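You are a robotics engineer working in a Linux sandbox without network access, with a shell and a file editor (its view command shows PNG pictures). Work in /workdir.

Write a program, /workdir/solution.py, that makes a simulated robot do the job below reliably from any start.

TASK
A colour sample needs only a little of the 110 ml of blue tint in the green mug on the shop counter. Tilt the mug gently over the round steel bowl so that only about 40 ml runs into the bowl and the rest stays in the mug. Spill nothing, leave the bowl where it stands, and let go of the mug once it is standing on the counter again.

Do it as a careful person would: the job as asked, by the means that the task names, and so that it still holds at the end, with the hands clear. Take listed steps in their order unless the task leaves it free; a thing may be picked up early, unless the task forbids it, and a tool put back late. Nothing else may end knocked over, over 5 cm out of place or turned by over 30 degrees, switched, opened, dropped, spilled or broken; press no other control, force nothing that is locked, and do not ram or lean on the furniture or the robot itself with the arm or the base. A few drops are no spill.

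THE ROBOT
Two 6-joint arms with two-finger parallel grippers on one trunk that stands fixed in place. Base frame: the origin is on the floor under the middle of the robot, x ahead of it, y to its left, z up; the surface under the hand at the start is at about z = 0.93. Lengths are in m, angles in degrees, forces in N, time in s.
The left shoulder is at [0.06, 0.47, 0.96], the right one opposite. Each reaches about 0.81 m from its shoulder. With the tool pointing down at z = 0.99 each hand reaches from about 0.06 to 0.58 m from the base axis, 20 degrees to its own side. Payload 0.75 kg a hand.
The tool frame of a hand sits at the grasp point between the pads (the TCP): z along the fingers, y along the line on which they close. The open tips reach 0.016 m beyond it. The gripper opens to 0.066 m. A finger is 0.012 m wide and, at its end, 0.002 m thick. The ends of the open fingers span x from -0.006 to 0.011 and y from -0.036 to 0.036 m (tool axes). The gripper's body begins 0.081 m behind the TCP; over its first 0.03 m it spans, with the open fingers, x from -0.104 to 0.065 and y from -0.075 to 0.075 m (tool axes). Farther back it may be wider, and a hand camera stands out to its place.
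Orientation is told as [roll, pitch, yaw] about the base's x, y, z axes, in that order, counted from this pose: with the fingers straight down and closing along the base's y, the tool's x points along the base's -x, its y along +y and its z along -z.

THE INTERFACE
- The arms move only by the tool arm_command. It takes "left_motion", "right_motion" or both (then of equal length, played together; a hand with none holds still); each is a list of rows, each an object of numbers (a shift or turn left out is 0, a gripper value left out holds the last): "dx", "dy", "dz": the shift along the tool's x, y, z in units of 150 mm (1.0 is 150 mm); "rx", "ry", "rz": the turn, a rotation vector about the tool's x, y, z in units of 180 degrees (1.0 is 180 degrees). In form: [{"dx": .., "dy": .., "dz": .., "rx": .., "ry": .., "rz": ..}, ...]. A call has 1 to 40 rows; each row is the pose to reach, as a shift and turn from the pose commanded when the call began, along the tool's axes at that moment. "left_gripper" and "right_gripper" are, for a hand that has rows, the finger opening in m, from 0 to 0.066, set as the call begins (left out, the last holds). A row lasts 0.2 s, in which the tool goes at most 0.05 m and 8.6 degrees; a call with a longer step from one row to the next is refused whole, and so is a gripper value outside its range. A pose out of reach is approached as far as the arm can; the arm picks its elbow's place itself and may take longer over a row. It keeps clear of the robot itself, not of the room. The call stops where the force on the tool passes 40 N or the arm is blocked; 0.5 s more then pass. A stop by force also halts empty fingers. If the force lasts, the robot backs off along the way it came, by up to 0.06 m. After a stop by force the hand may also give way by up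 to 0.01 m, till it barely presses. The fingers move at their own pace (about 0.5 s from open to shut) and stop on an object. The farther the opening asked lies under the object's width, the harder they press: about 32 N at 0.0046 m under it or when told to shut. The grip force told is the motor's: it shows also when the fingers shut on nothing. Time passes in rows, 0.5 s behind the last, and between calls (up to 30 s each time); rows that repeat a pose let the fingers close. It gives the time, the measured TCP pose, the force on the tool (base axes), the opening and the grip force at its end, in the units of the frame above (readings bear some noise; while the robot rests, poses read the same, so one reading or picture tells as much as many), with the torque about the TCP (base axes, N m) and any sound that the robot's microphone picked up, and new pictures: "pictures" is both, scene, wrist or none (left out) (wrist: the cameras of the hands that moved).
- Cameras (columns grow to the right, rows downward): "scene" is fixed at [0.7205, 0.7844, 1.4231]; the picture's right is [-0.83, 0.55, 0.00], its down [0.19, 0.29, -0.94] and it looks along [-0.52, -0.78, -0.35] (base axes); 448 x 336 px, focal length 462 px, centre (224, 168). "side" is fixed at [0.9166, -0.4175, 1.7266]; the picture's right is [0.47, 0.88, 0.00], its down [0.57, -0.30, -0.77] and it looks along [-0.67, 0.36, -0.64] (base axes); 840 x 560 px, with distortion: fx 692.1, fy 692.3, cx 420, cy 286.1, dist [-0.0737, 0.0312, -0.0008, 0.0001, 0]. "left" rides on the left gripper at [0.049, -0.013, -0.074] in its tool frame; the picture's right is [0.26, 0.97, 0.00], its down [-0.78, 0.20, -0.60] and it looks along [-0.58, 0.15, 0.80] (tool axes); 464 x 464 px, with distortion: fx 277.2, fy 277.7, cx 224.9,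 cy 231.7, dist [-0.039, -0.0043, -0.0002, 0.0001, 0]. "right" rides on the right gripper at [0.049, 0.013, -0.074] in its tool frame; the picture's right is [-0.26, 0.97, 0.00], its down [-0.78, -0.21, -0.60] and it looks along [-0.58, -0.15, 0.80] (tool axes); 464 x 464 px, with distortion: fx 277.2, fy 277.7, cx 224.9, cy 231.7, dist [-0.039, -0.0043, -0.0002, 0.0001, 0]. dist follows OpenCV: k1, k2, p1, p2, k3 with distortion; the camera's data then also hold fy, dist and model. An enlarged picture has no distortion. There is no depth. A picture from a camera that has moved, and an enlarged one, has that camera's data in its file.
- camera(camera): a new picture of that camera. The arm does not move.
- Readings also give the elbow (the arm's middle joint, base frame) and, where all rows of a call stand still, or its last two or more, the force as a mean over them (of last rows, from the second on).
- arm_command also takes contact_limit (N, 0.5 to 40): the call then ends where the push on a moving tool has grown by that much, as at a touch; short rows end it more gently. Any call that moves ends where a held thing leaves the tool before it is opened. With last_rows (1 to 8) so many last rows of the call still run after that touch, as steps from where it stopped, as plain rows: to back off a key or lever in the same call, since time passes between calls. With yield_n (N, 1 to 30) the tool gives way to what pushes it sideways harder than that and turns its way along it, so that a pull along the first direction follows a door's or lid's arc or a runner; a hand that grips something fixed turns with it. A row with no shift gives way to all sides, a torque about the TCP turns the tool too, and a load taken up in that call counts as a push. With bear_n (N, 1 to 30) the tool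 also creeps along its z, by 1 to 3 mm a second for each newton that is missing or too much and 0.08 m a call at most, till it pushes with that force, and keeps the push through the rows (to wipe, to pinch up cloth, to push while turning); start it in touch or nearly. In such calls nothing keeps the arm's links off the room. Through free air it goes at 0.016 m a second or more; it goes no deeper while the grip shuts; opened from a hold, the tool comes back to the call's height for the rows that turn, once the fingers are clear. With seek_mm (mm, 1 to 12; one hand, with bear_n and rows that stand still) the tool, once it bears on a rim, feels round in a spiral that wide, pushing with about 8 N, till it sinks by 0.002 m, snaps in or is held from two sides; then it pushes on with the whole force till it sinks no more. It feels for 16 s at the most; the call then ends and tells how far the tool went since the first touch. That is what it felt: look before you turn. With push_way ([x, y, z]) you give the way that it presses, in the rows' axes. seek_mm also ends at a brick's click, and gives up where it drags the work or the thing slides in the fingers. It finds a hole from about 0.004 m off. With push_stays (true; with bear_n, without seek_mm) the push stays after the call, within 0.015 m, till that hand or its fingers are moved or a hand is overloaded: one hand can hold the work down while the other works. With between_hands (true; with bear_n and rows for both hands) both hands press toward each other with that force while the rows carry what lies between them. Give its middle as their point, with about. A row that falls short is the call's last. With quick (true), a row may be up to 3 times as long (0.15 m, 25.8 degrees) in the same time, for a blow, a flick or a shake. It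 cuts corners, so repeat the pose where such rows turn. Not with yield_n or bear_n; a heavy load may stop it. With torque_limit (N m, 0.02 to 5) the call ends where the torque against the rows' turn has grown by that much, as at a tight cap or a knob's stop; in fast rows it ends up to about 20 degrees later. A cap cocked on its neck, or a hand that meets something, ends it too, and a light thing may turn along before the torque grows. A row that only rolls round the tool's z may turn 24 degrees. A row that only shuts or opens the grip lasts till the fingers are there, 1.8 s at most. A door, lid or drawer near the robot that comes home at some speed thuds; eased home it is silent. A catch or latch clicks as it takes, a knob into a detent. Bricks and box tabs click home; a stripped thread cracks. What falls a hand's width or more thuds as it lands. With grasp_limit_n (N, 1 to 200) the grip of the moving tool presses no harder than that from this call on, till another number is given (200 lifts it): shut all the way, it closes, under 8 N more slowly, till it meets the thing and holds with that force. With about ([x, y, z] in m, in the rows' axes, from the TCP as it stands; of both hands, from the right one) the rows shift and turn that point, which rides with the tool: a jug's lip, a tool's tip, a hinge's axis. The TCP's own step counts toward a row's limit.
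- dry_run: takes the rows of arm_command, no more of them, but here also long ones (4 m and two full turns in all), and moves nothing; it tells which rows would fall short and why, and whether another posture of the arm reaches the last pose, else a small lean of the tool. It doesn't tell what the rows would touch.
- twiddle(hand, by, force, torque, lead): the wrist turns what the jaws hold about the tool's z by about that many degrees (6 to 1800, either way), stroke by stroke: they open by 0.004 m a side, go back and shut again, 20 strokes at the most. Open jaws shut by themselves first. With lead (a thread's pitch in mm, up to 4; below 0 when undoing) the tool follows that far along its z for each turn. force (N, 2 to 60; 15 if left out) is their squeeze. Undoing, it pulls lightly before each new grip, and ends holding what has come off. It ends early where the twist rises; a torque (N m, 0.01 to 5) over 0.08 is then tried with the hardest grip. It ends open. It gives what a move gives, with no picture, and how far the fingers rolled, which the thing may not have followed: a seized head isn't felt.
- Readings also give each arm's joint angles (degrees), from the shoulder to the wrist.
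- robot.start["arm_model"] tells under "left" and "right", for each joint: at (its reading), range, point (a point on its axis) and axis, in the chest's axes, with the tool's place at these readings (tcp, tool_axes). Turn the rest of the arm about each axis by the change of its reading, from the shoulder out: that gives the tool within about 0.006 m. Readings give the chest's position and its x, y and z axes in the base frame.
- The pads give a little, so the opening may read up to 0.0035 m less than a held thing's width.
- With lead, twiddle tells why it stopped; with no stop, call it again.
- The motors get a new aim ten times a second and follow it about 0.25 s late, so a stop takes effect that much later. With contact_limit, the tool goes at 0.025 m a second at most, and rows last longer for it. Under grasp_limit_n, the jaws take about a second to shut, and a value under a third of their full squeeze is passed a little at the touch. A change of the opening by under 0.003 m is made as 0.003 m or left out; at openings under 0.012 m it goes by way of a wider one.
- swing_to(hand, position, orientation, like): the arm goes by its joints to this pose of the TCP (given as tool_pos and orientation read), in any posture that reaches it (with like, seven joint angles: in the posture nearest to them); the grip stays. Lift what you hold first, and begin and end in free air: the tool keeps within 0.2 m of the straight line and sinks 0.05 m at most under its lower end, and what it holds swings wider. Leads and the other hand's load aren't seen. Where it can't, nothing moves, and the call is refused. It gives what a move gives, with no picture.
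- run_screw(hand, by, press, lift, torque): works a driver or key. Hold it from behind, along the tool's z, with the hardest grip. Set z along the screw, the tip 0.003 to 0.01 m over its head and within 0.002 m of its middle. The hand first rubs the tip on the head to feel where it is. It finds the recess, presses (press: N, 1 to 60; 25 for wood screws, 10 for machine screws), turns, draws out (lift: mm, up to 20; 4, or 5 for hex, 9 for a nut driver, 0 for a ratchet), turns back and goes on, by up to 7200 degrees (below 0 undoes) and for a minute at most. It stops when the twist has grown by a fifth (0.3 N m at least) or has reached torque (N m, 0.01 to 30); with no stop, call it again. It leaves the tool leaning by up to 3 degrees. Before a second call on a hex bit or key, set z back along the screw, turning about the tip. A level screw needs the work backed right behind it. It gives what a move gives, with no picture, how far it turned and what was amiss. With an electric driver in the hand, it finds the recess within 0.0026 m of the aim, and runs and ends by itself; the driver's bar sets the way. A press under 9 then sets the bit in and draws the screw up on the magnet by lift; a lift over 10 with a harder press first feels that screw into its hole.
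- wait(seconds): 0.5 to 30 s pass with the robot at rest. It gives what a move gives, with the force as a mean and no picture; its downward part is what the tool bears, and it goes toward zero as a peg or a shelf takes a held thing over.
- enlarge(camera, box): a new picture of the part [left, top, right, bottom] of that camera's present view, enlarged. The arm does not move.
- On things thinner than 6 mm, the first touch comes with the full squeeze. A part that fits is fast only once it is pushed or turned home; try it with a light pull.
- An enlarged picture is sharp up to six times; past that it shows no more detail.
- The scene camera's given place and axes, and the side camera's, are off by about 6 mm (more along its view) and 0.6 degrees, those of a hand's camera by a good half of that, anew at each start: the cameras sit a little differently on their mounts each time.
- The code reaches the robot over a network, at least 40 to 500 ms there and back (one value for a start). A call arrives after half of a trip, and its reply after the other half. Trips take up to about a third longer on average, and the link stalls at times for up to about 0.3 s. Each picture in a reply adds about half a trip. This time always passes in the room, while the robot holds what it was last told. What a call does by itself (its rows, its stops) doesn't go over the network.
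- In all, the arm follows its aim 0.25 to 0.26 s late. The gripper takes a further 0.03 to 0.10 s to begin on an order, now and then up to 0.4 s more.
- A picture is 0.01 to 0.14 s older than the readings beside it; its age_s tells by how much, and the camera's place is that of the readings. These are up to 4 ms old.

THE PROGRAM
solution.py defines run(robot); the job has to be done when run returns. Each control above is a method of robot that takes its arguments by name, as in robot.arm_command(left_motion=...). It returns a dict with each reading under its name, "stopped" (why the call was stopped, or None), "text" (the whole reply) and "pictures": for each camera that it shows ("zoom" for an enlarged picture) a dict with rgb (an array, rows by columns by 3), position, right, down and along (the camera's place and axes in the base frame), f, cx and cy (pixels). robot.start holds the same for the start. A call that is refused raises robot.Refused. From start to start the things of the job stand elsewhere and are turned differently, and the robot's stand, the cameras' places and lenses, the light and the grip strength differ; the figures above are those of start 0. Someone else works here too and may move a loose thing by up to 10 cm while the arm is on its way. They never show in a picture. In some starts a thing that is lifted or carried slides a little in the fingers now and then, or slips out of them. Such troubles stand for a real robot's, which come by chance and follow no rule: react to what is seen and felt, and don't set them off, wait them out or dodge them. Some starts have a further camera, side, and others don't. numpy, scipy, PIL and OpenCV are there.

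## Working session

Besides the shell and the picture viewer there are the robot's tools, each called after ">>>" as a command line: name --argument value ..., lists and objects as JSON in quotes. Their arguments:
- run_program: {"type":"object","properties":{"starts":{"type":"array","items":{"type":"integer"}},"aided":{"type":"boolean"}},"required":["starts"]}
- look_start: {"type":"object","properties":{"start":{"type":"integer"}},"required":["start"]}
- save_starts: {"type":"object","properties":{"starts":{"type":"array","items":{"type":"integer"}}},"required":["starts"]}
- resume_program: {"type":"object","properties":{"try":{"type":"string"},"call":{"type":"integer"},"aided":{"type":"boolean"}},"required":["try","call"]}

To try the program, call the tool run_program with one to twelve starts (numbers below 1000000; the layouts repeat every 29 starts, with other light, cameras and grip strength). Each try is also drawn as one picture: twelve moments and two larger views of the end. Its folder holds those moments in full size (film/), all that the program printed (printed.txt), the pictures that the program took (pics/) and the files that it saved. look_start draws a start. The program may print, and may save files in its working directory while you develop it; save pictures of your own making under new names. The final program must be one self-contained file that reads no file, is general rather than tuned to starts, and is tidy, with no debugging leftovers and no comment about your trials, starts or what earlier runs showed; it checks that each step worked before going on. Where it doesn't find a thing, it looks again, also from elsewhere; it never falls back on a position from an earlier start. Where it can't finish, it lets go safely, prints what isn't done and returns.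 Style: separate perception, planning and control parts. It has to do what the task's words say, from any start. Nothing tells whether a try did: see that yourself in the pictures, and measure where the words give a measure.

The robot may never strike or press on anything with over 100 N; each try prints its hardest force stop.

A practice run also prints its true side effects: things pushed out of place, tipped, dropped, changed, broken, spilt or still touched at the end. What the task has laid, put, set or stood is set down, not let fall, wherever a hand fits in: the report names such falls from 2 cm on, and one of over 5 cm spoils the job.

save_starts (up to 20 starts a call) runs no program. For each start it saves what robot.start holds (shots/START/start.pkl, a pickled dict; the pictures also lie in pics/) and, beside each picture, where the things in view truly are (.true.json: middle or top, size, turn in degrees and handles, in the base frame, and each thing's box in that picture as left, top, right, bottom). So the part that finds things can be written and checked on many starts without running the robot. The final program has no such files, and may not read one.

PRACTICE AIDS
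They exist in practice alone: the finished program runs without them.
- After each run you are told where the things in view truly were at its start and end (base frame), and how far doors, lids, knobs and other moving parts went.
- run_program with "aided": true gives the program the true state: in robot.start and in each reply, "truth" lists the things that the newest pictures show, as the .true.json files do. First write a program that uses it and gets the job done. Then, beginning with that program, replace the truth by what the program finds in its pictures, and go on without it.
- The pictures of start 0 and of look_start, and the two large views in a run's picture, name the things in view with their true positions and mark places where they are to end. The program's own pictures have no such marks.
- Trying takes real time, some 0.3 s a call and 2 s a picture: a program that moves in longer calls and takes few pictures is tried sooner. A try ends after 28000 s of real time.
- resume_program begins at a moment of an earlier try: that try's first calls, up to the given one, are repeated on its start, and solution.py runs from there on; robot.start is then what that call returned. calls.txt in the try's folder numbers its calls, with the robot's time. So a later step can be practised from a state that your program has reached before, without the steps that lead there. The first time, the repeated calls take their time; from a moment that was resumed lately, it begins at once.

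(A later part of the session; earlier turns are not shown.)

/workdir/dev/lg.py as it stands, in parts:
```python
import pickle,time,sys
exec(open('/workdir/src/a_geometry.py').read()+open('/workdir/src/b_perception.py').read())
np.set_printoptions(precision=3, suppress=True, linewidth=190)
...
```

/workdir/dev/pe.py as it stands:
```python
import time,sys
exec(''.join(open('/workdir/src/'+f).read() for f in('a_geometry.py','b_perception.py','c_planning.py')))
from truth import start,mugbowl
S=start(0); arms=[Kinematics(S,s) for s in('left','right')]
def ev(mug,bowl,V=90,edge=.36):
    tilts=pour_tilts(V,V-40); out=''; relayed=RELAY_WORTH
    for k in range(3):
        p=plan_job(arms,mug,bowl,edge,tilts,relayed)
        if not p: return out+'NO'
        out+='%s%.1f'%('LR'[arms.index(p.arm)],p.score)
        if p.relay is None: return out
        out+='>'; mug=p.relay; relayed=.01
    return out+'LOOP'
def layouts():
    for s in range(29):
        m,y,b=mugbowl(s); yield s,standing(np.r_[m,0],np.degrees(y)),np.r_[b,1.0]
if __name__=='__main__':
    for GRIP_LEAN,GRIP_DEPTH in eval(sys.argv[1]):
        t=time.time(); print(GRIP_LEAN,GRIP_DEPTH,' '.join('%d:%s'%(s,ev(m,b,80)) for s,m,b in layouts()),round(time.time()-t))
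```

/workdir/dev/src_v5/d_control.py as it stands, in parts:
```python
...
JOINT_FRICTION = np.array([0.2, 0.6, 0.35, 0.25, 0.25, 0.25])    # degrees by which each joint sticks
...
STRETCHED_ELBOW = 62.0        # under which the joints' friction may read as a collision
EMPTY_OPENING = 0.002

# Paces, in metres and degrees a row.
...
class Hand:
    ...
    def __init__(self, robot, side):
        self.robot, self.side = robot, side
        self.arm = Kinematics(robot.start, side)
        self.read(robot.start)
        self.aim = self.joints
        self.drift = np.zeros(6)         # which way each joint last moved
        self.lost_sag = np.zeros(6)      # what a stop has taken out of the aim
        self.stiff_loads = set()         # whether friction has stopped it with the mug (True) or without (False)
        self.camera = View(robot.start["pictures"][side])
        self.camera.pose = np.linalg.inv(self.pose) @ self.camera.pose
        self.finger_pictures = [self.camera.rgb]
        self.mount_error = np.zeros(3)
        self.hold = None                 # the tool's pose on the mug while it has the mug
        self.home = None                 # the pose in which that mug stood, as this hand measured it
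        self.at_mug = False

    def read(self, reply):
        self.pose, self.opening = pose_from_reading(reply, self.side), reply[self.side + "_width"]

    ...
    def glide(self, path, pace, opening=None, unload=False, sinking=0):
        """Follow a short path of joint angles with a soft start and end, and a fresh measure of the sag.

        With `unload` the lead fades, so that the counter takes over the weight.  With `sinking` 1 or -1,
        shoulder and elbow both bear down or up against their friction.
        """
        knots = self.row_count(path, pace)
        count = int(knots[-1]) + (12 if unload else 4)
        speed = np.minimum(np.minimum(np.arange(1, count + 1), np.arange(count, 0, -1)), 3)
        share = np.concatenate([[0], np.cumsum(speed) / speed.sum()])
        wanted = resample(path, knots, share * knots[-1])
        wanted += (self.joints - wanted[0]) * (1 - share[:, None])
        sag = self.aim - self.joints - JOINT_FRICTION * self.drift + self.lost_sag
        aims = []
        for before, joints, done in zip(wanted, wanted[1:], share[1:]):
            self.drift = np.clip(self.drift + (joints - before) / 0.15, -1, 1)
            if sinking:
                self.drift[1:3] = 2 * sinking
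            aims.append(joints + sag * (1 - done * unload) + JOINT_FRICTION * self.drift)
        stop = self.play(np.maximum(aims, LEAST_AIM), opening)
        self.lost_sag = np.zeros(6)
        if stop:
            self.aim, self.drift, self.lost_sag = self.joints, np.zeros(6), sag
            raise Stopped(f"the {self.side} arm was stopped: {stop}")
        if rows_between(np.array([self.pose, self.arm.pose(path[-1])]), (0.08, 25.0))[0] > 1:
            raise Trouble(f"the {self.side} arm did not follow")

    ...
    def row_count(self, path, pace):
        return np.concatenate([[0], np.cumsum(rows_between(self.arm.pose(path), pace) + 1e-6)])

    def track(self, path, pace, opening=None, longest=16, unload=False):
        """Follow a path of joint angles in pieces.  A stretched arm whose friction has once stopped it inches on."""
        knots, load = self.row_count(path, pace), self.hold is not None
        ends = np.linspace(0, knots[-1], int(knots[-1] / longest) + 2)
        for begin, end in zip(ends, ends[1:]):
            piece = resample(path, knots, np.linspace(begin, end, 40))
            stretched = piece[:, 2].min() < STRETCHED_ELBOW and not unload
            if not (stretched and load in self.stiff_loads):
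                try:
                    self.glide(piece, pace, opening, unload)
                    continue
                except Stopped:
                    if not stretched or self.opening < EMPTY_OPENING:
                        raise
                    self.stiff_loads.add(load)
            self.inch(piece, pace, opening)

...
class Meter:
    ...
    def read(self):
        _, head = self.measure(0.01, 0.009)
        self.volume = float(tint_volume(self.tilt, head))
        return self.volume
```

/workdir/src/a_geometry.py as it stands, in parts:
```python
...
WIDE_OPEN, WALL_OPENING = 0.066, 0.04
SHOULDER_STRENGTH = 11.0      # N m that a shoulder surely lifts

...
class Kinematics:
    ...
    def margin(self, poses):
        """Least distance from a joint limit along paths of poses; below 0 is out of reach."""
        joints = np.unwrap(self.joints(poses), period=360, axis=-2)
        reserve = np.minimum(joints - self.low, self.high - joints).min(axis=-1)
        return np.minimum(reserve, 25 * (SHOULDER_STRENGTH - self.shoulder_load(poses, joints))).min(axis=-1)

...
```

```bash
cd /workdir/dev; grep -v servo ../runs/024_start123/full.txt | sed -n 1,200p | cut -c1-150 | awk '$1>170' | head -50; python3 -c "
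from pe import *
for s,m,b in layouts(): print(s,m[:2,3].round(3),b[:2].round(3),'dL %.3f dR %.3f'%tuple(np.linalg.norm((b-a.shoulder)[:2]) for a in arms))"; cat lip.py
```

```text
 172 bowl [ 0.434 -0.103  1.   ] [array([ 0.431, -0.105]), array([ 0.437, -0.107])]
 181 mug left [0.404 0.177] hdl 100 V 108.0 rest 68.0
 181 plan left score 7.2 az 60 False
 225   hold r33.7 d17.9 lean -24.1/0.6 az59 w7.8 tilt 4.6 true 1 F18 q [ 48  20  76 -17  97 -63]
 227   hold r33.8 d17.9 lean -23.3/-0.5 az59 w7.8 tilt 5.8 true 1 F21 q [ 48  20  71 -16 101 -65]
 229   hold r33.9 d17.8 lean -23.3/-0.5 az59 w7.8 tilt 5.4 true 0 F23 q [ 48  20  72 -16 100 -64]
 229 bowlcheck same
 242   hold r33.9 d17.7 lean -23.3/-0.4 az59 w7.8 tilt 10.7 true 13 F15 q [ 54  28  58 -28 106 -87]
 253   hold r34.0 d17.6 lean -23.3/-0.1 az59 w7.7 tilt 19.7 true 24 F14 q [  59   33   50  -40  100 -109]
 257   hold r33.9 d17.7 lean -22.9/-0.4 az59 w7.7 tilt 30.0 true 35 F12 q [  62   34   49  -48   85 -127]
 264   hold r34.0 d17.4 lean -22.9/-0.2 az59 w7.7 tilt 39.6 true 45 F27 q [  62   35   45  -49   65 -145]
 271   hold r34.2 d17.3 lean -23.5/0.2 az59 w7.7 tilt 49.2 true 54 F22 q [  59   36   49  -44   36 -160]
 274 bowlcheck same
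 274 BOWL lip [-23. -20.   3.] coarse [-18. -15.   1.]
 278   hold r34.1 d17.2 lean -23.1/0.2 az59 w7.7 tilt 50.5 true 55 F13 q [  56   38   49  -43   32 -160]
 282 bowlcheck same
 282 BOWL lip [-24. -21.   2.] coarse [-17. -16.  -1.]
 282 stance lip 125 heading 160 inset 30 [50. 56. 62. 68. 74.]
 282   hold r34.2 d17.1 lean -23.1/0.1 az59 w7.7 tilt 49.8 true 54 F15 q [  56   38   49  -42   32 -161]
 282 METER tilt 54.7 bias 2.2 up [8.8 4.8]
Beginning anew: the left arm was stopped: stopped in row 2 (left hand): the force on the tool passed its limit at 40 N (the readings are from after th
 293   hold r34.2 d17.4 lean -23.6/0.3 az59 w7.7 tilt 50.0 true 55 F34 q [  56   38   48  -42   32 -161]
While freeing the hand, the left arm was stopped: stopped in row 6 (left hand): the force on the tool passed its limit at 40 N (the readings are from 
While freeing the hand, the left arm was stopped: stopped in row 4 (left hand): the force on the tool passed its limit at 40 N (the readings are from 
While freeing the hand, the left arm was stopped: stopped in row 4 (left hand): the force on the tool passed its limit at 40 N (the readings are from 
While freeing the hand, the left arm was stopped: stopped in row 5 (left hand): the force on the tool passed its limit at 40 N (the readings are from 
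While freeing the hand, the left arm was stopped: stopped in row 4 (left hand): the force on the tool passed its limit at 40 N (the readings are from 
While freeing the hand, the left arm was stopped: stopped in row 5 (left hand): the force on the tool passed its limit at 40 N (the readings are from 
 303   hold r34.2 d17.0 lean -22.7/0.1 az59 w7.7 tilt 46.4 true 51 F30 q [  56   38   47  -39   39 -163]
While freeing the hand, the left arm was stopped: stopped in row 5 (left hand): the force on the tool passed its limit at 40 N (the readings are from 
While freeing the hand, the left arm was stopped: stopped in row 4 (left hand): the force on the tool passed its limit at 40 N (the readings are from 
While freeing the hand, the left arm was stopped: stopped in row 4 (left hand): the force on the tool passed its limit at 40 N (the readings are from 
While freeing the hand, the left arm was stopped: stopped in row 4 (left hand): the force on the tool passed its limit at 40 N (the readings are from 
While freeing the hand, the left arm was stopped: stopped in row 4 (left hand): the force on the tool passed its limit at 40 N (the readings are from 
While freeing the hand, the left arm was stopped: stopped in row 4 (left hand): the force on the tool passed its limit at 40 N (the readings are from 
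The left hand could not be freed from the mug.
Not done: about 0 ml of 40 ml have been poured.
0 [0.397 0.227] [ 0.437 -0.097] dL 0.681 dR 0.530
1 [0.401 0.199] [ 0.38  -0.138] dL 0.687 dR 0.461
2 [0.392 0.167] [ 0.415 -0.032] dL 0.615 dR 0.564
3 [0.459 0.135] [ 0.392 -0.089] dL 0.650 dR 0.505
4 [0.384 0.179] [ 0.379 -0.173] dL 0.718 dR 0.436
5 [0.388 0.402] [0.438 0.036] dL 0.576 dR 0.632
6 [0.358 0.277] [ 0.359 -0.036] dL 0.588 dR 0.527
7 [0.51 0.17] [ 0.436 -0.102] dL 0.684 dR 0.526
8 [0.388 0.193] [ 0.314 -0.211] dL 0.727 dR 0.363
9 [0.451 0.267] [ 0.448 -0.031] dL 0.634 dR 0.586
10 [0.337 0.244] [ 0.323 -0.046] dL 0.579 dR 0.499
11 [0.49  0.179] [ 0.363 -0.093] dL 0.639 dR 0.484
12 [0.426 0.255] [ 0.405 -0.096] dL 0.663 dR 0.509
13 [0.394 0.071] [ 0.307 -0.056] dL 0.581 dR 0.482
14 [0.367 0.362] [0.346 0.02 ] dL 0.533 dR 0.567
15 [0.43  0.261] [ 0.408 -0.03 ] dL 0.609 dR 0.561
16 [0.318 0.055] [ 0.302 -0.202] dL 0.714 dR 0.361
17 [0.343 0.199] [ 0.316 -0.095] dL 0.620 dR 0.454
18 [0.495 0.123] [ 0.368 -0.093] dL 0.642 dR 0.487
19 [0.455 0.178] [ 0.474 -0.048] dL 0.663 dR 0.591
20 [0.357 0.17 ] [ 0.447 -0.209] dL 0.782 dR 0.467
21 [0.514 0.134] [ 0.464 -0.108] dL 0.705 dR 0.543
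22 [0.362 0.169] [ 0.323 -0.097] dL 0.625 dR 0.457
23 [0.466 0.145] [ 0.442 -0.108] dL 0.693 dR 0.526
24 [0.449 0.256] [0.418 0.001] dL 0.590 dR 0.592
25 [0.426 0.305] [ 0.338 -0.136] dL 0.667 dR 0.435
26 [0.434 0.339] [ 0.435 -0.165] dL 0.737 dR 0.484
27 [0.499 0.114] [ 0.403 -0.138] dL 0.698 dR 0.478
28 [0.49  0.159] [ 0.438 -0.012] dL 0.613 dR 0.594
from lg import *
import re,glob,json
def tb(run):
    for e in [json.load(open(f)) for f in glob.glob(f'/workdir/runs/{run}/pics/000_*.true.json')]:
        for t in (e['things'] if isinstance(e,dict) else e):
            if 'bowl' in t['name']: return np.array(t['centre'][:2])
from truth import mugbowl
for run in sorted(r.split('/')[-2] for a in sys.argv[1:] for r in glob.glob(f'/workdir/runs/{a}*/log.pkl')):
    L=[e for e in load(run) if e['tag']=='meter' and e['truth']]
    if not L: continue
    s=int(run.split('start')[1]); b=mugbowl(s%29)[2]
    txt=open(f'/workdir/runs/{run}/full.txt').read(); st=re.findall(r'stance lip (\S+) heading (\S+) inset (\S+)',txt)[-1]
    out=[]
    for e in (L[2],L[-1]):
        mug=e['mug']; ctr=transform(mug,np.array([[0.019,0,-0.0475]]))[0]; err=np.array(e['truth']['centre'])-ctr
        d=-UP+mug[:3,2]*mug[2,2]; lip=mug[:3,3]+unit(d)*MUG_RADIUS+err
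        h=level(bearing(mug[:3,2])); o=lip[:2]-b
        out.append('err %s lip-bowl %.0f (ahead %.0f) above %.0f'%((err*1e3).round(),1e3*np.linalg.norm(o),1e3*o@h[:2],1e3*(lip[2]-1)))
    print(run[9:],L[0]['side'][0],st,' | '.join(out))
```

```bash
cd /workdir; python3 - <<'E'
p='/workdir/src/a_geometry.py'; s=open(p).read()
s=s.replace("25 * (SHOULDER_STRENGTH","40 * (SHOULDER_STRENGTH").replace("SHOULDER_STRENGTH = 11.0 ","SHOULDER_STRENGTH = 11.2 ")
open(p,'w').write(s)
p='/workdir/src/d_control.py'; s=open(p).read()
s=s.replace('''        self.stiff_loads = set()         # whether friction has stopped it with the mug (True) or without (False)
''','''        self.stiff = False               # whether friction has once stopped it while it carried the mug
''')
s=s.replace('''        sag = self.aim - self.joints - JOINT_FRICTION * self.drift + self.lost_sag
''','''        sag = self.aim - self.joints - JOINT_FRICTION * self.drift + self.lost_sag
        sag[1] = max(sag[1], -MOST_SAG)
''')
s=s.replace("self.joints, np.zeros(6), sag\n","self.joints, np.zeros(6), sag / 2\n")
s=s.replace('''EMPTY_OPENING = 0.002
''','''MOST_SAG = 3.2                # of the shoulder; a longer lead only reads as a collision
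EMPTY_OPENING = 0.002
''')
s=s.replace('''        knots, load = self.row_count(path, pace), self.hold is not None
''','''        knots, loaded = self.row_count(path, pace), self.hold is not None
''')
s=s.replace("if not (stretched and load in self.stiff_loads):","if not (stretched and loaded and self.stiff):")
s=s.replace("self.stiff_loads.add(load)","self.stiff |= loaded")
open(p,'w').write(s)
E
cd dev; python3 pe2.py "[0,1,3,7,9,12,18,19,21,23,25]"; cd ..; ./build.sh dev/trace.py dev/e12.py
```

```text
0 e0.26 L8.4 L7.8>R6.0 L7.8>R6.0 L7.7>R6.0 L7.5
1 e0.26 L7.8>R13.6 L7.8>R13.3 L7.8>R12.2 L7.8>R13.1 L7.8>R12.1
3 e0.31 L11.9 L10.4 L9.1 L7.4 L11.7
7 e0.36 L5.0>L7.7 L3.3>L5.1 NO NO L7.4
9 e0.26 L11.3 L9.2 L6.8>L8.6 L5.9>L8.4 L11.9
12 e0.31 L10.5 L9.1 L7.4 L7.2>R6.0 L10.3
18 e0.31 L12.1 L7.9 L6.6>L10.2 L6.8>R6.0 L11.8
19 e0.31 L10.6 L9.1 L7.5 L2.9 L10.0
21 e0.36 L4.4>R6.0 L4.4>R6.0 L0.6>R0.9 L3.9>R5.4 L5.9>R6.0
23 e0.26 L7.7>R9.1 L7.7>R8.1 L7.7>R7.7 L7.7>R7.9 L7.6>R6.0
25 e0.26 L10.5 L8.9 L7.8>R13.0 L7.8>R13.4 L9.5
```

>>> run_program --starts '[203,204,205,206,207,208,209,210,211,212,213,214]'

```text
start 203: the program ran to its end; ended at 404 s after 207 calls; force stops 0; side effects: none; picture: runs/027_start203/film.png
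truly, at the start (base frame, m): mug middle [0.403, 0.245, 0.977], turned 70.0 degrees; cleaner bowl middle [0.437, -0.097, 0.965], turned 26.0 degrees; button blank middle [0.563, -0.46, 0.937], turned 0.0 degrees; button blank middle [0.563, -0.4, 0.937], turned 0.0 degrees; coat button middle [0.56, -0.59, 0.937], turned 0.0 degrees; blank dish middle [0.585, -0.425, 0.941], turned 90.0 degrees; coat button middle [0.56, -0.63, 0.937], turned 0.0 degrees; leather disc middle [0.606, -0.46, 0.935], turned 0.0 degrees; leather disc middle [0.606, -0.4, 0.935], turned 0.0 degrees; coat button middle [0.56, -0.67, 0.937], turned 0.0 degrees; coat button middle [0.61, -0.59, 0.937], turned 0.0 degrees; button dish middle [0.585, -0.65, 0.941], turned 90.0 degrees; wool cone middle [0.575, 0.203, 0.99], turned 0.0 degrees; coat button middle [0.61, -0.63, 0.937], turned 0.0 degrees; coat button middle [0.56, -0.71, 0.937], turned 0.0 degrees; leather luggage tag middle [0.57, -0.245, 0.931], turned 90.0 degrees
truly, at the end (base frame, m): mug middle [0.412, 0.014, 0.977], turned 62.0 degrees; cleaner bowl middle [0.449, -0.123, 0.965], turned 19.0 degrees; ribbon reel middle [0.575, 0.463, 0.944], turned 0.0 degrees
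truly, parts that move: ribbon meter crank turns from 0 (shut) to 360 (open) degrees: -0 at the start, -0 to -0 on the way, -0 at the end; wool winder crank turns from 0 (shut) to 360 (open) degrees: -0 at the start, -0 to -0 on the way, -0 at the end; ribbon meter turntable turns from 0 (shut) to 360 (open) degrees: -0 at the start, -0 to -0 on the way, -0 at the end; ribbon pinch lever turns from 0 (shut) to 60 (open) degrees: 0 at the start, 0 to 0 on the way, 0 at the end; wool winder turntable turns from 0 (shut) to 360 (open) degrees: -0 at the start, -0 to -0 on the way, -0 at the end; eyelet press lever turns from 0 (shut) to 55 (open) degrees: -0 at the start, -0 to -0 on the way, -0 at the end; eyelet press ram slides from 0 (shut) to 37 (open) mm: 0 at the start, 0 to 0 on the way, 0 at the end; eyelet press punch slides from 0 (shut) to 10 (open) mm: -0 at the start, -0 to -0 on the way, -0 at the end
  24 mug left [0.404 0.236] hdl 68 V 84.2 rest 44.2
  24 plan left score 7.8 az -60 (array([0.379, 0.034]), 70)
Beginning anew: the mug has slid in the fingers.
  92 mug left [0.417 0.133] hdl 72 V 84.6 rest 44.6
  92 plan left score 7.8 az -70 (array([0.381, 0.031]), 70)
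 160 mug left [0.385 0.035] hdl 70 V 83.5 rest 43.5
 175 mug right [0.379 0.024] hdl 74 V 84.5 rest 44.5
 175 plan right score 8.9 az -130 False
Beginning anew: the right arm was stopped: stopped in row 7 (right hand): the held thing left the tool; the commanded pose is now 
While freeing the hand, the mug has slipped out of the fingers.
 251 mug left [0.409 0.003] hdl 66 V 85.2 rest 45.2
 268 mug right [ 0.405 -0.007] hdl 66 V 84.3 rest 44.3
 268 plan right score 5.6 az -120 False
 313 stance lip -155 heading 130 inset 0 [54. 61. 67. 73. 80.]
 348 V 46.6 tilt 78.3 head 4.3
 392 mug right [ 0.405 -0.006] hdl 64 V 41.9 rest 44.3
Done: about 42 ml of 40 ml have been poured.

start 204: the program ran to its end; ended at 264 s after 134 calls; force stops 0; side effects: none; picture: runs/027_start204/film.png
truly, at the start (base frame, m): mug middle [0.407, 0.217, 0.977], turned 71.0 degrees; cleaner bowl middle [0.38, -0.138, 0.965], turned 128.0 degrees; button blank middle [0.563, -0.46, 0.937], turned 0.0 degrees; button blank middle [0.563, -0.4, 0.937], turned 0.0 degrees; coat button middle [0.56, -0.59, 0.937], turned 0.0 degrees; blank dish middle [0.585, -0.425, 0.941], turned 90.0 degrees; coat button middle [0.56, -0.63, 0.937], turned 0.0 degrees; leather disc middle [0.606, -0.46, 0.935], turned 0.0 degrees; leather disc middle [0.606, -0.4, 0.935], turned 0.0 degrees; coat button middle [0.56, -0.67, 0.937], turned 0.0 degrees; ribbon reel middle [0.632, 0.475, 0.944], turned 0.0 degrees; coat button middle [0.61, -0.59, 0.937], turned 0.0 degrees; button dish middle [0.585, -0.65, 0.941], turned 90.0 degrees; ribbon reel middle [0.632, 0.36, 0.944], turned 0.0 degrees; coat button middle [0.61, -0.63, 0.937], turned 0.0 degrees; coat button middle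 [0.56, -0.71, 0.937], turned 0.0 degrees
truly, at the end (base frame, m): mug middle [0.392, 0.03, 0.977], turned 77.0 degrees; cleaner bowl middle [0.38, -0.138, 0.965], turned 128.0 degrees
truly, parts that move: ribbon meter crank turns from 0 (shut) to 360 (open) degrees: -0 at the start, -0 to -0 on the way, -0 at the end; wool winder crank turns from 0 (shut) to 360 (open) degrees: -0 at the start, -0 to -0 on the way, -0 at the end; ribbon meter turntable turns from 0 (shut) to 360 (open) degrees: -0 at the start, -0 to -0 on the way, -0 at the end; wool winder turntable turns from 0 (shut) to 360 (open) degrees: -0 at the start, -0 to -0 on the way, -0 at the end; eyelet press lever turns from 0 (shut) to 55 (open) degrees: -0 at the start, -0 to -0 on the way, -0 at the end
  30 mug left [0.395 0.207] hdl 74 V 98.6 rest 58.6
  30 plan left score 7.8 az -60 (array([0.386, 0.021]), 70)
 106 mug left [0.384 0.025] hdl 76 V 98.4 rest 58.4
 122 mug right [0.386 0.012] hdl 74 V 98.1 rest 58.1
 122 plan right score 13.4 az -150 False
 170 stance lip -153 heading 130 inset 0 [52. 58. 64. 70. 76.]
 206 V 59.4 tilt 75.0 head 4.2
 251 mug right [0.388 0.011] hdl 78 V 56.8 rest 58.1
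Done: about 41 ml of 40 ml have been poured.

start 205: the program ran to its end; ended at 189 s after 95 calls; force stops 0; side effects: none; picture: runs/027_start205/film.png
truly, at the start (base frame, m): mug middle [0.377, 0.156, 0.977], turned -144.0 degrees; cleaner bowl middle [0.415, -0.032, 0.965], turned -135.0 degrees; button blank middle [0.563, -0.46, 0.937], turned 0.0 degrees; button blank middle [0.563, -0.4, 0.937], turned 0.0 degrees; wool cone middle [0.575, 0.174, 0.99], turned 0.0 degrees; coat button middle [0.56, -0.59, 0.937], turned 0.0 degrees; blank dish middle [0.585, -0.425, 0.941], turned 90.0 degrees; wool cone middle [0.575, 0.289, 0.99], turned 0.0 degrees; coat button middle [0.56, -0.63, 0.937], turned 0.0 degrees; leather disc middle [0.606, -0.46, 0.935], turned 0.0 degrees; leather disc middle [0.606, -0.4, 0.935], turned 0.0 degrees; coat button middle [0.56, -0.67, 0.937], turned 0.0 degrees; coat button middle [0.61, -0.59, 0.937], turned 0.0 degrees; button dish middle [0.585, -0.65, 0.941], turned 90.0 degrees; coat button middle [0.61, -0.63, 0.937], turned 0.0 degrees; leather luggage tag middle [0.57, -0.245, 0.931], turned 90.0 degrees
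truly, at the end (base frame, m): mug middle [0.377, 0.154, 0.977], turned -137.0 degrees; cleaner bowl middle [0.415, -0.032, 0.965], turned -135.0 degrees; button blank middle [0.563, -0.46, 0.937], turned 0.0 degrees
truly, parts that move: ribbon meter crank turns from 0 (shut) to 360 (open) degrees: -0 at the start, -0 to -0 on the way, -0 at the end; wool winder crank turns from 0 (shut) to 360 (open) degrees: -0 at the start, -0 to -0 on the way, -0 at the end; wool winder turntable turns from 0 (shut) to 360 (open) degrees: -0 at the start, -0 to -0 on the way, -0 at the end; ribbon meter turntable turns from 0 (shut) to 360 (open) degrees: -0 at the start, -0 to -0 on the way, -0 at the end; eyelet press lever turns from 0 (shut) to 55 (open) degrees: -0 at the start, -0 to -0 on the way, -0 at the end; eyelet press ram slides from 0 (shut) to 37 (open) mm: 0 at the start, 0 to 0 on the way, 0 at the end; eyelet press punch slides from 0 (shut) to 10 (open) mm: -0 at the start, -0 to -0 on the way, -0 at the end
  28 mug left [0.394 0.165] hdl -142 V 103.7 rest 63.7
  28 plan left score 11.2 az 150 False
  82 stance lip 138 heading 120 inset 12 [51. 57. 63. 69. 75.]
 127 V 65.2 tilt 72.7 head 3.3
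 174 mug left [0.393 0.163] hdl -134 V 63.1 rest 63.7
Done: about 41 ml of 40 ml have been poured.

start 206: the program ran to its end; ended at 124 s after 115 calls; force stops 0; side effects: mug tipped; spilled 94 ml or g; something was spilt; picture: runs/027_start206/film.png
truly, at the start (base frame, m): mug middle [0.475, 0.125, 0.977], turned -31.0 degrees; cleaner bowl middle [0.392, -0.089, 0.965], turned -124.0 degrees; button blank middle [0.613, -0.45, 0.937], turned 0.0 degrees; button blank middle [0.613, -0.51, 0.937], turned 0.0 degrees; wool cone middle [0.625, 0.123, 0.99], turned 0.0 degrees; wool cone middle [0.625, 0.238, 0.99], turned 0.0 degrees; blank dish middle [0.635, -0.475, 0.941], turned 90.0 degrees; coat button middle [0.61, -0.64, 0.937], turned 0.0 degrees; leather disc middle [0.656, -0.45, 0.935], turned 0.0 degrees; leather disc middle [0.656, -0.51, 0.935], turned 0.0 degrees; leather luggage tag middle [0.62, -0.295, 0.931], turned 90.0 degrees; coat button middle [0.61, -0.68, 0.937], turned 0.0 degrees
truly, at the end (base frame, m): mug middle [0.497, -0.01, 0.961], turned 5.0 degrees; cleaner bowl middle [0.391, -0.089, 0.965], turned -124.0 degrees
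truly, parts that move: ribbon meter crank turns from 0 (shut) to 360 (open) degrees: -0 at the start, -0 to -0 on the way, -0 at the end; wool winder crank turns from 0 (shut) to 360 (open) degrees: -0 at the start, -0 to -0 on the way, -0 at the end; ribbon meter turntable turns from 0 (shut) to 360 (open) degrees: -0 at the start, -0 to -0 on the way, -0 at the end; ribbon meter zero key slides from 0 (shut) to 3 (open) mm: -0 at the start, -0 to -0 on the way, -0 at the end; wool winder turntable turns from 0 (shut) to 360 (open) degrees: -0 at the start, -0 to -0 on the way, -0 at the end
  25 mug left [0.467 0.14 ] hdl -30 V 107.5 rest 67.5
  25 plan left score 10.3 az 120 False
Beginning anew: the left arm was stopped: stopped in row 5 (left hand): the held thing left the tool; the commanded pose is now th
While freeing the hand, the mug has slipped out of the fingers.
Giving up: the mug was not found.
Not done: about 0 ml of 40 ml have been poured.

start 207: the program ran to its end; ended at 439 s after 389 calls; force stops 0; side effects: mug tipped; spilled 75 ml or g; something was spilt; picture: runs/027_start207/film.png
truly, at the start (base frame, m): mug middle [0.398, 0.166, 0.977], turned -44.0 degrees; cleaner bowl middle [0.379, -0.173, 0.965], turned 120.0 degrees; button blank middle [0.563, -0.46, 0.937], turned 0.0 degrees; ribbon reel middle [0.575, 0.475, 0.944], turned 0.0 degrees; button blank middle [0.563, -0.4, 0.937], turned 0.0 degrees; wool cone middle [0.575, 0.33, 0.99], turned 0.0 degrees; coat button middle [0.56, -0.59, 0.937], turned 0.0 degrees; blank dish middle [0.585, -0.425, 0.941], turned 90.0 degrees; ribbon reel middle [0.575, 0.59, 0.944], turned 0.0 degrees; coat button middle [0.56, -0.63, 0.937], turned 0.0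 degrees; leather disc middle [0.606, -0.46, 0.935], turned 0.0 degrees; leather disc middle [0.606, -0.4, 0.935], turned 0.0 degrees; coat button middle [0.56, -0.67, 0.937], turned 0.0 degrees; coat button middle [0.61, -0.59, 0.937], turned 0.0 degrees; button dish middle [0.585, -0.65, 0.941], turned 90.0 degrees; coat button middle [0.61, -0.63, 0.937], turned 0.0 degrees
truly, at the end (base frame, m): mug middle [0.499, -0.051, 0.961], turned -53.0 degrees; cleaner bowl middle [0.367, -0.218, 0.965], turned 131.0 degrees; button blank middle [0.563, -0.46, 0.937], turned 0.0 degrees
truly, parts that move: ribbon meter crank turns from 0 (shut) to 360 (open) degrees: -0 at the start, -0 to -0 on the way, -0 at the end; wool winder crank turns from 0 (shut) to 360 (open) degrees: -0 at the start, -0 to -0 on the way, -0 at the end; ribbon meter turntable turns from 0 (shut) to 360 (open) degrees: -0 at the start, -0 to -0 on the way, -0 at the end; wool winder turntable turns from 0 (shut) to 360 (open) degrees: -0 at the start, -0 to -0 on the way, -0 at the end; eyelet press lever turns from 0 (shut) to 55 (open) degrees: -0 at the start, -0 to -0 on the way, -0 at the end; eyelet press ram slides from 0 (shut) to 37 (open) mm: 0 at the start, 0 to 0 on the way, 0 at the end; ribbon pinch lever turns from 0 (shut) to 60 (open) degrees: 0 at the start, 0 to 0 on the way, 0 at the end; ribbon meter zero key slides from 0 (shut) to 3 (open) mm: -0 at the start, -0 to -0 on the way, -0 at the end
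  27 mug left [0.385 0.179] hdl -48 V 90.2 rest 50.2
  27 plan left score 7.7 az 120 (array([ 0.37 , -0.012]), -40)
Beginning anew: the mug has slid in the fingers.
  74 mug left [0.386 0.18 ] hdl -40 V 89.8 rest 49.8
  74 plan left score 7.8 az 110 (array([ 0.381, -0.024]), -40)
 125 mug right [ 0.377 -0.029] hdl -42 V 90.6 rest 50.6
 125 plan right score 13.5 az -60 False
Beginning anew: the right arm was stopped: stopped in row 12 (right hand): the held thing left the tool; the commanded pose is now
While freeing the hand, the mug has slipped out of the fingers.
Giving up: the standing mug's handle and contents could not be made out.
Not done: about 0 ml of 40 ml have been poured.

start 208: the program ran to its end; ended at 147 s after 94 calls; force stops 0; side effects: none; picture: runs/027_start208/film.png
truly, at the start (base frame, m): mug middle [0.404, 0.392, 0.977], turned -30.0 degrees; cleaner bowl middle [0.438, 0.036, 0.965], turned 100.0 degrees; button blank middle [0.563, -0.41, 0.937], turned 0.0 degrees; coat button middle [0.56, -0.54, 0.937], turned 0.0 degrees; coat button middle [0.56, -0.58, 0.937], turned 0.0 degrees; button blank middle [0.563, -0.35, 0.937], turned 0.0 degrees; blank dish middle [0.585, -0.375, 0.941], turned 90.0 degrees; coat button middle [0.56, -0.62, 0.937], turned 0.0 degrees; wool cone middle [0.575, 0.34, 0.99], turned 0.0 degrees; leather disc middle [0.606, -0.41, 0.935], turned 0.0 degrees; button dish middle [0.585, -0.6, 0.941], turned 90.0 degrees; coat button middle [0.61, -0.54, 0.937], turned 0.0 degrees; coat button middle [0.56, -0.66, 0.937], turned 0.0 degrees; leather disc middle [0.606, -0.35, 0.935], turned 0.0 degrees; coat button middle [0.61, -0.58, 0.937], turned 0.0 degrees; wool cone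 middle [0.575, 0.455, 0.99], turned 0.0 degrees
truly, at the end (base frame, m): mug middle [0.402, 0.391, 0.977], turned -32.0 degrees; cleaner bowl middle [0.438, 0.036, 0.965], turned 100.0 degrees; wool cone middle [0.575, 0.455, 0.99], turned 0.0 degrees; button blank middle [0.563, -0.41, 0.937], turned 0.0 degrees; coat button middle [0.56, -0.54, 0.937], turned 0.0 degrees; wool cone middle [0.575, 0.34, 0.99], turned 0.0 degrees
truly, parts that move: ribbon meter crank turns from 0 (shut) to 360 (open) degrees: -0 at the start, -0 to -0 on the way, -0 at the end; ribbon pinch lever turns from 0 (shut) to 60 (open) degrees: 0 at the start, 0 to 0 on the way, 0 at the end; ribbon meter turntable turns from 0 (shut) to 360 (open) degrees: -0 at the start, -0 to -0 on the way, -0 at the end; wool winder crank turns from 0 (shut) to 360 (open) degrees: -0 at the start, -0 to -0 on the way, -0 at the end; wool winder turntable turns from 0 (shut) to 360 (open) degrees: -0 at the start, -0 to -0 on the way, -0 at the end; eyelet press lever turns from 0 (shut) to 55 (open) degrees: -0 at the start, -0 to -0 on the way, -0 at the end; eyelet press ram slides from 0 (shut) to 37 (open) mm: 0 at the start, 0 to 0 on the way, 0 at the end; eyelet press punch slides from 0 (shut) to 10 (open) mm: -0 at the start, -0 to -0 on the way, -0 at the end
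  26 mug left [0.39  0.394] hdl -34 V 83.9 rest 43.9
  26 plan left score 12.7 az 160 False
  66 stance lip 140 heading 200 inset 15 [54. 61. 67. 73. 80.]
  98 V 45.1 tilt 77.5 head 3.3
 134 mug left [0.388 0.394] hdl -36 V 42.0 rest 43.9
Done: about 42 ml of 40 ml have been poured.

start 209: the program ran to its end; ended at 146 s after 101 calls; force stops 0; side effects: none; picture: runs/027_start209/film.png
truly, at the start (base frame, m): mug middle [0.367, 0.26, 0.977], turned -62.0 degrees; cleaner bowl middle [0.359, -0.036, 0.965], turned 85.0 degrees; coat button middle [0.56, -0.54, 0.937], turned 0.0 degrees; button blank middle [0.563, -0.41, 0.937], turned 0.0 degrees; coat button middle [0.56, -0.58, 0.937], turned 0.0 degrees; button blank middle [0.563, -0.35, 0.937], turned 0.0 degrees; coat button middle [0.56, -0.62, 0.937], turned 0.0 degrees; blank dish middle [0.585, -0.375, 0.941], turned 90.0 degrees; wool cone middle [0.575, 0.243, 0.99], turned 0.0 degrees; button dish middle [0.585, -0.6, 0.941], turned 90.0 degrees; leather disc middle [0.606, -0.41, 0.935], turned 0.0 degrees; coat button middle [0.61, -0.54, 0.937], turned 0.0 degrees; coat button middle [0.56, -0.66, 0.937], turned 0.0 degrees; coat button middle [0.61, -0.58, 0.937], turned 0.0 degrees; leather disc middle [0.606, -0.35, 0.935], turned 0.0 degrees; wool cone middle [0.575, 0.358, 0.99], turned 0.0 degrees
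truly, at the end (base frame, m): mug middle [0.368, 0.258, 0.977], turned -65.0 degrees; cleaner bowl middle [0.359, -0.036, 0.965], turned 85.0 degrees; coat button middle [0.56, -0.54, 0.937], turned 0.0 degrees; button blank middle [0.563, -0.41, 0.937], turned 0.0 degrees
truly, parts that move: ribbon meter crank turns from 0 (shut) to 360 (open) degrees: -0 at the start, -0 to -0 on the way, -0 at the end; wool winder crank turns from 0 (shut) to 360 (open) degrees: -0 at the start, -0 to -0 on the way, -0 at the end; wool winder turntable turns from 0 (shut) to 360 (open) degrees: -0 at the start, -0 to -0 on the way, -0 at the end; eyelet press lever turns from 0 (shut) to 55 (open) degrees: -0 at the start, -0 to -0 on the way, -0 at the end; eyelet press ram slides from 0 (shut) to 37 (open) mm: 0 at the start, 0 to 0 on the way, 0 at the end; eyelet press punch slides from 0 (shut) to 10 (open) mm: -0 at the start, -0 to -0 on the way, -0 at the end
  24 mug left [0.355 0.276] hdl -64 V 77.4 rest 37.4
  24 plan left score 12.7 az 160 False
  64 stance lip 140 heading 190 inset 28 [56. 62. 69. 75. 81.]
  99 V 39.9 tilt 80.4 head 4.6
 133 mug left [0.356 0.275] hdl -66 V 33.7 rest 37.4
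Done: about 44 ml of 40 ml have been poured.

start 210: the program ran to its end; ended at 530 s after 262 calls; force stops 0; side effects: none; picture: runs/027_start210/film.png
truly, at the start (base frame, m): mug middle [0.512, 0.189, 0.977], turned 84.0 degrees; cleaner bowl middle [0.436, -0.102, 0.965], turned -34.0 degrees; coat button middle [0.66, -0.49, 0.937], turned 0.0 degrees; coat button middle [0.66, -0.53, 0.937], turned 0.0 degrees; coat button middle [0.66, -0.57, 0.937], turned 0.0 degrees; wool cone middle [0.675, 0.141, 0.99], turned 0.0 degrees; button blank middle [0.663, -0.36, 0.937], turned 0.0 degrees; wool cone middle [0.675, 0.256, 0.99], turned 0.0 degrees; coat button middle [0.66, -0.61, 0.937], turned 0.0 degrees
truly, at the end (base frame, m): mug middle [0.49, 0.109, 0.977], turned 102.0 degrees; cleaner bowl middle [0.436, -0.102, 0.965], turned -34.0 degrees
truly, parts that move: wool winder crank turns from 0 (shut) to 360 (open) degrees: -0 at the start, -0 to -0 on the way, -0 at the end; wool winder turntable turns from 0 (shut) to 360 (open) degrees: -0 at the start, -0 to -0 on the way, -0 at the end; ribbon meter crank turns from 0 (shut) to 360 (open) degrees: -0 at the start, -0 to -0 on the way, -0 at the end; eyelet press punch slides from 0 (shut) to 10 (open) mm: -0 at the start, -0 to -0 on the way, -0 at the end; eyelet press ram slides from 0 (shut) to 37 (open) mm: 0 at the start, 0 to 0 on the way, 0 at the end
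ft [0.5   0.174] hdl 88 V 86.5 rest 46.5
  27 mug left [0.5   0.174] hdl 88 V 85.7 rest 45.7
Beginning anew: no arm reaches both the mug and the bowl.
  52 mug left [0.502 0.174] hdl 88 V 86.8 rest 46.8
  52 mug left [0.502 0.173] hdl 88 V 86.0 rest 46.0
  52 mug left [0.502 0.173] hdl 88 V 86.3 rest 46.3
Beginning anew: no arm reaches both the mug and the bowl.
  74 mug left [0.502 0.173] hdl 88 V 85.9 rest 45.9
  74 mug left [0.502 0.173] hdl 88 V 86.0 rest 46.0
  74 mug left [0.502 0.173] hdl 88 V 86.9 rest 46.9
Beginning anew: no arm reaches both the mug and the bowl.
  96 mug left [0.501 0.173] hdl 88 V 86.5 rest 46.5
  96 mug left [0.501 0.173] hdl 88 V 86.2 rest 46.2
  96 mug left [0.501 0.173] hdl 88 V 85.7 rest 45.7
Beginning anew: no arm reaches both the mug and the bowl.
 118 mug left [0.501 0.174] hdl 88 V 86.3 rest 46.3
 118 mug left [0.501 0.174] hdl 86 V 85.8 rest 45.8
 118 plan left score 0.6 az 60 False
Beginning anew: the mug has slid in the fingers.
 172 mug left [0.488 0.109] hdl 70 V 87.3 rest 47.3
 172 plan left score 1.2 az -60 (array([0.411, 0.109]), 70)
Beginning anew: the mug has slid in the fingers.
 243 mug left [0.486 0.098] hdl 104 V 86.7 rest 46.7
 258 mug right [0.492 0.089] hdl 100 V 87.5 rest 47.5
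 274 mug left [0.486 0.098] hdl 108 V 86.5 rest 46.5
Beginning anew: no arm reaches both the mug and the bowl.
 291 mug left [0.486 0.098] hdl 106 V 86.9 rest 46.9
 307 mug right [0.492 0.089] hdl 102 V 87.6 rest 47.6
 323 mug left [0.486 0.097] hdl 106 V 86.6 rest 46.6
Beginning anew: no arm reaches both the mug and the bowl.
 340 mug left [0.486 0.098] hdl 106 V 87.0 rest 47.0
 355 mug right [0.492 0.089] hdl 100 V 87.7 rest 47.7
 371 mug left [0.486 0.098] hdl 106 V 86.6 rest 46.6
Beginning anew: no arm reaches both the mug and the bowl.
 388 mug left [0.486 0.098] hdl 106 V 87.0 rest 47.0
 404 mug right [0.492 0.089] hdl 102 V 87.7 rest 47.7
 419 mug left [0.486 0.098] hdl 106 V 87.3 rest 47.3
Beginning anew: no arm reaches both the mug and the bowl.
 436 mug left [0.486 0.098] hdl 106 V 86.8 rest 46.8
 452 mug right [0.492 0.089] hdl 100 V 87.7 rest 47.7
 468 mug left [0.486 0.098] hdl 108 V 86.8 rest 46.8
Beginning anew: no arm reaches both the mug and the bowl.
 485 mug left [0.486 0.098] hdl 106 V 86.9 rest 46.9
 501 mug right [0.492 0.089] hdl 102 V 87.6 rest 47.6
 517 mug left [0.486 0.098] hdl 108 V 86.6 rest 46.6
Beginning anew: no arm reaches both the mug and the bowl.
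Not done: about 0 ml of 40 ml have been poured.

start 211: the program ran to its end; ended at 372 s after 222 calls; force stops 0; side effects: none; picture: runs/027_start211/film.png
truly, at the start (base frame, m): mug middle [0.384, 0.174, 0.977], turned -103.0 degrees; cleaner bowl middle [0.314, -0.211, 0.965], turned -93.0 degrees; button blank middle [0.563, -0.45, 0.937], turned 0.0 degrees; button blank middle [0.563, -0.51, 0.937], turned 0.0 degrees; ribbon reel middle [0.575, 0.477, 0.944], turned 0.0 degrees; blank dish middle [0.585, -0.475, 0.941], turned 90.0 degrees; ribbon reel middle [0.575, 0.362, 0.944], turned 0.0 degrees; leather disc middle [0.606, -0.45, 0.935], turned 0.0 degrees; coat button middle [0.56, -0.64, 0.937], turned 0.0 degrees; leather disc middle [0.606, -0.51, 0.935], turned 0.0 degrees; leather luggage tag middle [0.57, -0.295, 0.931], turned 90.0 degrees; coat button middle [0.56, -0.68, 0.937], turned 0.0 degrees; wool cone middle [0.575, 0.217, 0.99], turned 0.0 degrees; coat button middle [0.61, -0.64, 0.937], turned 0.0 degrees; coat button middle [0.56, -0.72, 0.937], turned 0.0 degrees; button dish middle [0.585, -0.7, 0.941], turned 90.0 degrees
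truly, at the end (base frame, m): mug middle [0.323, -0.072, 0.977], turned -143.0 degrees; cleaner bowl middle [0.314, -0.211, 0.965], turned -93.0 degrees
truly, parts that move: ribbon meter crank turns from 0 (shut) to 360 (open) degrees: -0 at the start, -0 to -0 on the way, -0 at the end; ribbon meter turntable turns from 0 (shut) to 360 (open) degrees: -0 at the start, -0 to -0 on the way, -0 at the end; wool winder crank turns from 0 (shut) to 360 (open) degrees: -0 at the start, -0 to -0 on the way, -0 at the end; ribbon pinch lever turns from 0 (shut) to 60 (open) degrees: 0 at the start, 0 to 0 on the way, 0 at the end; wool winder turntable turns from 0 (shut) to 360 (open) degrees: -0 at the start, -0 to -0 on the way, -0 at the end; eyelet press lever turns from 0 (shut) to 55 (open) degrees: -0 at the start, -0 to -0 on the way, -0 at the end
  28 mug left [0.387 0.192] hdl -102 V 100.0 rest 60.0
  28 plan left score 7.7 az 120 (array([0.358, 0.041]), -120)
  94 mug left [0.357 0.041] hdl -116 V 100.4 rest 60.4
 109 mug right [0.352 0.037] hdl -116 V 99.0 rest 59.0
 112 plan right score 13.4 az 60 False
Beginning anew: the mug has slid in the fingers.
 176 mug right [ 0.336 -0.057] hdl -122 V 98.7 rest 58.7
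 191 mug left [ 0.342 -0.056] hdl -120 V 100.3 rest 60.3
 191 plan left score 0.1 az -170 (array([ 0.342, -0.056]), -140)
 244 mug right [ 0.334 -0.058] hdl -138 V 98.8 rest 58.8
 244 plan right score 13.4 az 60 False
 294 stance lip -153 heading 140 inset 16 [52. 58. 64. 70. 76.]
 321 V 61.2 tilt 74.4 head 4.0
 361 mug right [ 0.331 -0.061] hdl -144 V 58.4 rest 58.8
Done: about 40 ml of 40 ml have been poured.

start 212: the program ran to its end; ended at 189 s after 105 calls; force stops 0; side effects: none; picture: runs/027_start212/film.png
truly, at the start (base frame, m): mug middle [0.446, 0.249, 0.977], turned -105.0 degrees; cleaner bowl middle [0.448, -0.031, 0.965], turned 152.0 degrees; button blank middle [0.563, -0.45, 0.937], turned 0.0 degrees; button blank middle [0.563, -0.51, 0.937], turned 0.0 degrees; blank dish middle [0.585, -0.475, 0.941], turned 90.0 degrees; wool cone middle [0.575, 0.158, 0.99], turned 0.0 degrees; wool cone middle [0.575, 0.273, 0.99], turned 0.0 degrees; leather disc middle [0.606, -0.45, 0.935], turned 0.0 degrees; leather disc middle [0.606, -0.51, 0.935], turned 0.0 degrees; coat button middle [0.56, -0.64, 0.937], turned 0.0 degrees; leather luggage tag middle [0.57, -0.295, 0.931], turned 90.0 degrees; coat button middle [0.56, -0.68, 0.937], turned 0.0 degrees; coat button middle [0.61, -0.64, 0.937], turned 0.0 degrees; coat button middle [0.56, -0.72, 0.937], turned 0.0 degrees; button dish middle [0.585, -0.7, 0.941], turned 90.0 degrees; coat button middle [0.61, -0.68, 0.937], turned 0.0 degrees
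truly, at the end (base frame, m): mug middle [0.45, 0.248, 0.977], turned -95.0 degrees; cleaner bowl middle [0.448, -0.031, 0.965], turned 152.0 degrees; button blank middle [0.563, -0.45, 0.937], turned 0.0 degrees; button blank middle [0.563, -0.51, 0.937], turned 0.0 degrees
truly, parts that move: ribbon meter crank turns from 0 (shut) to 360 (open) degrees: -0 at the start, -0 to -0 on the way, -0 at the end; ribbon meter zero key slides from 0 (shut) to 3 (open) mm: -0 at the start, -0 to -0 on the way, -0 at the end; ribbon meter turntable turns from 0 (shut) to 360 (open) degrees: -0 at the start, -0 to -0 on the way, -0 at the end; ribbon pinch lever turns from 0 (shut) to 60 (open) degrees: 0 at the start, 0 to 0 on the way, 0 at the end; wool winder crank turns from 0 (shut) to 360 (open) degrees: -0 at the start, -0 to -0 on the way, -0 at the end; wool winder turntable turns from 0 (shut) to 360 (open) degrees: -0 at the start, -0 to -0 on the way, -0 at the end; eyelet press lever turns from 0 (shut) to 55 (open) degrees: -0 at the start, -0 to -0 on the way, -0 at the end; eyelet press ram slides from 0 (shut) to 37 (open) mm: 0 at the start, 0 to 0 on the way, 0 at the end
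  27 mug left [0.455 0.273] hdl -106 V 87.2 rest 47.2
  27 plan left score 10.1 az -80 False
  84 stance lip 140 heading 190 inset 23 [54. 60. 66. 73. 79.]
 129 V 49.5 tilt 76.5 head 3.5
 174 mug left [0.456 0.272] hdl -96 V 47.2 rest 47.2
Done: about 40 ml of 40 ml have been poured.

start 213: the program ran to its end; ended at 139 s after 105 calls; force stops 0; side effects: none; picture: runs/027_start213/film.png
truly, at the start (base frame, m): mug middle [0.345, 0.227, 0.977], turned -64.0 degrees; cleaner bowl middle [0.323, -0.046, 0.965], turned 42.0 degrees; wool cone middle [0.471, 0.215, 0.99], turned 0.0 degrees; wool cone middle [0.471, 0.1, 0.99], turned 0.0 degrees; button blank middle [0.563, -0.46, 0.937], turned 0.0 degrees; button blank middle [0.563, -0.4, 0.937], turned 0.0 degrees; ribbon reel middle [0.471, 0.36, 0.944], turned 0.0 degrees; coat button middle [0.56, -0.59, 0.937], turned 0.0 degrees; blank dish middle [0.585, -0.425, 0.941], turned 90.0 degrees; coat button middle [0.56, -0.63, 0.937], turned 0.0 degrees; leather disc middle [0.606, -0.46, 0.935], turned 0.0 degrees; leather disc middle [0.606, -0.4, 0.935], turned 0.0 degrees; coat button middle [0.56, -0.67, 0.937], turned 0.0 degrees; coat button middle [0.61, -0.59, 0.937], turned 0.0 degrees; button dish middle [0.585, -0.65, 0.941], turned 90.0 degrees; coat button middle [0.61, -0.63, 0.937], turned 0.0 degrees
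truly, at the end (base frame, m): mug middle [0.349, 0.228, 0.977], turned -57.0 degrees; cleaner bowl middle [0.323, -0.046, 0.965], turned 42.0 degrees; ribbon reel middle [0.471, 0.475, 0.944], turned 0.0 degrees; ribbon reel middle [0.471, 0.36, 0.944], turned 0.0 degrees; wool cone middle [0.471, 0.215, 0.99], turned 0.0 degrees; button blank middle [0.563, -0.46, 0.937], turned 0.0 degrees
truly, parts that move: ribbon meter crank turns from 0 (shut) to 360 (open) degrees: -0 at the start, -0 to -0 on the way, -0 at the end; wool winder crank turns from 0 (shut) to 360 (open) degrees: -0 at the start, -0 to -0 on the way, -0 at the end; wool winder turntable turns from 0 (shut) to 360 (open) degrees: -0 at the start, -0 to -0 on the way, -0 at the end
  23 mug left [0.34  0.243] hdl -60 V 81.0 rest 41.0
  23 plan left score 12.7 az 160 False
  53 stance lip 136 heading 180 inset 0 [55. 61. 68. 74. 80.]
  94 V 43.0 tilt 80.4 head 5.2
 126 mug left [0.342 0.243] hdl -54 V 33.7 rest 41.0
Done: about 47 ml of 40 ml have been poured.

start 214: the program ran to its end; ended at 162 s after 100 calls; force stops 0; side effects: none; picture: runs/027_start214/film.png
truly, at the start (base frame, m): mug middle [0.506, 0.168, 0.977], turned -34.0 degrees; cleaner bowl middle [0.363, -0.093, 0.965], turned 122.0 degrees; button blank middle [0.613, -0.46, 0.937], turned 0.0 degrees; button blank middle [0.613, -0.4, 0.937], turned 0.0 degrees; coat button middle [0.61, -0.59, 0.937], turned 0.0 degrees; blank dish middle [0.635, -0.425, 0.941], turned 90.0 degrees; coat button middle [0.61, -0.63, 0.937], turned 0.0 degrees; leather disc middle [0.656, -0.46, 0.935], turned 0.0 degrees; leather disc middle [0.656, -0.4, 0.935], turned 0.0 degrees; coat button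 middle [0.61, -0.67, 0.937], turned 0.0 degrees; coat button middle [0.66, -0.59, 0.937], turned 0.0 degrees; button dish middle [0.635, -0.65, 0.941], turned 90.0 degrees; coat button middle [0.61, -0.71, 0.937], turned 0.0 degrees
truly, at the end (base frame, m): mug middle [0.507, 0.171, 0.977], turned -23.0 degrees; cleaner bowl middle [0.363, -0.093, 0.965], turned 122.0 degrees
truly, parts that move: ribbon meter crank turns from 0 (shut) to 360 (open) degrees: -0 at the start, -0 to -0 on the way, -0 at the end; wool winder crank turns from 0 (shut) to 360 (open) degrees: -0 at the start, -0 to -0 on the way, -0 at the end; ribbon meter turntable turns from 0 (shut) to 360 (open) degrees: -0 at the start, -0 to -0 on the way, -0 at the end; wool winder turntable turns from 0 (shut) to 360 (open) degrees: -0 at the start, -0 to -0 on the way, -0 at the end
  31 mug left [0.491 0.177] hdl -34 V 86.8 rest 46.8
  31 plan left score 11.8 az 130 False
  72 stance lip 139 heading 180 inset 15 [54. 60. 66. 73. 79.]
 114 V 48.5 tilt 78.0 head 4.5
 148 mug left [0.491 0.178] hdl -24 V 41.4 rest 46.8
Done: about 45 ml of 40 ml have been poured.
```

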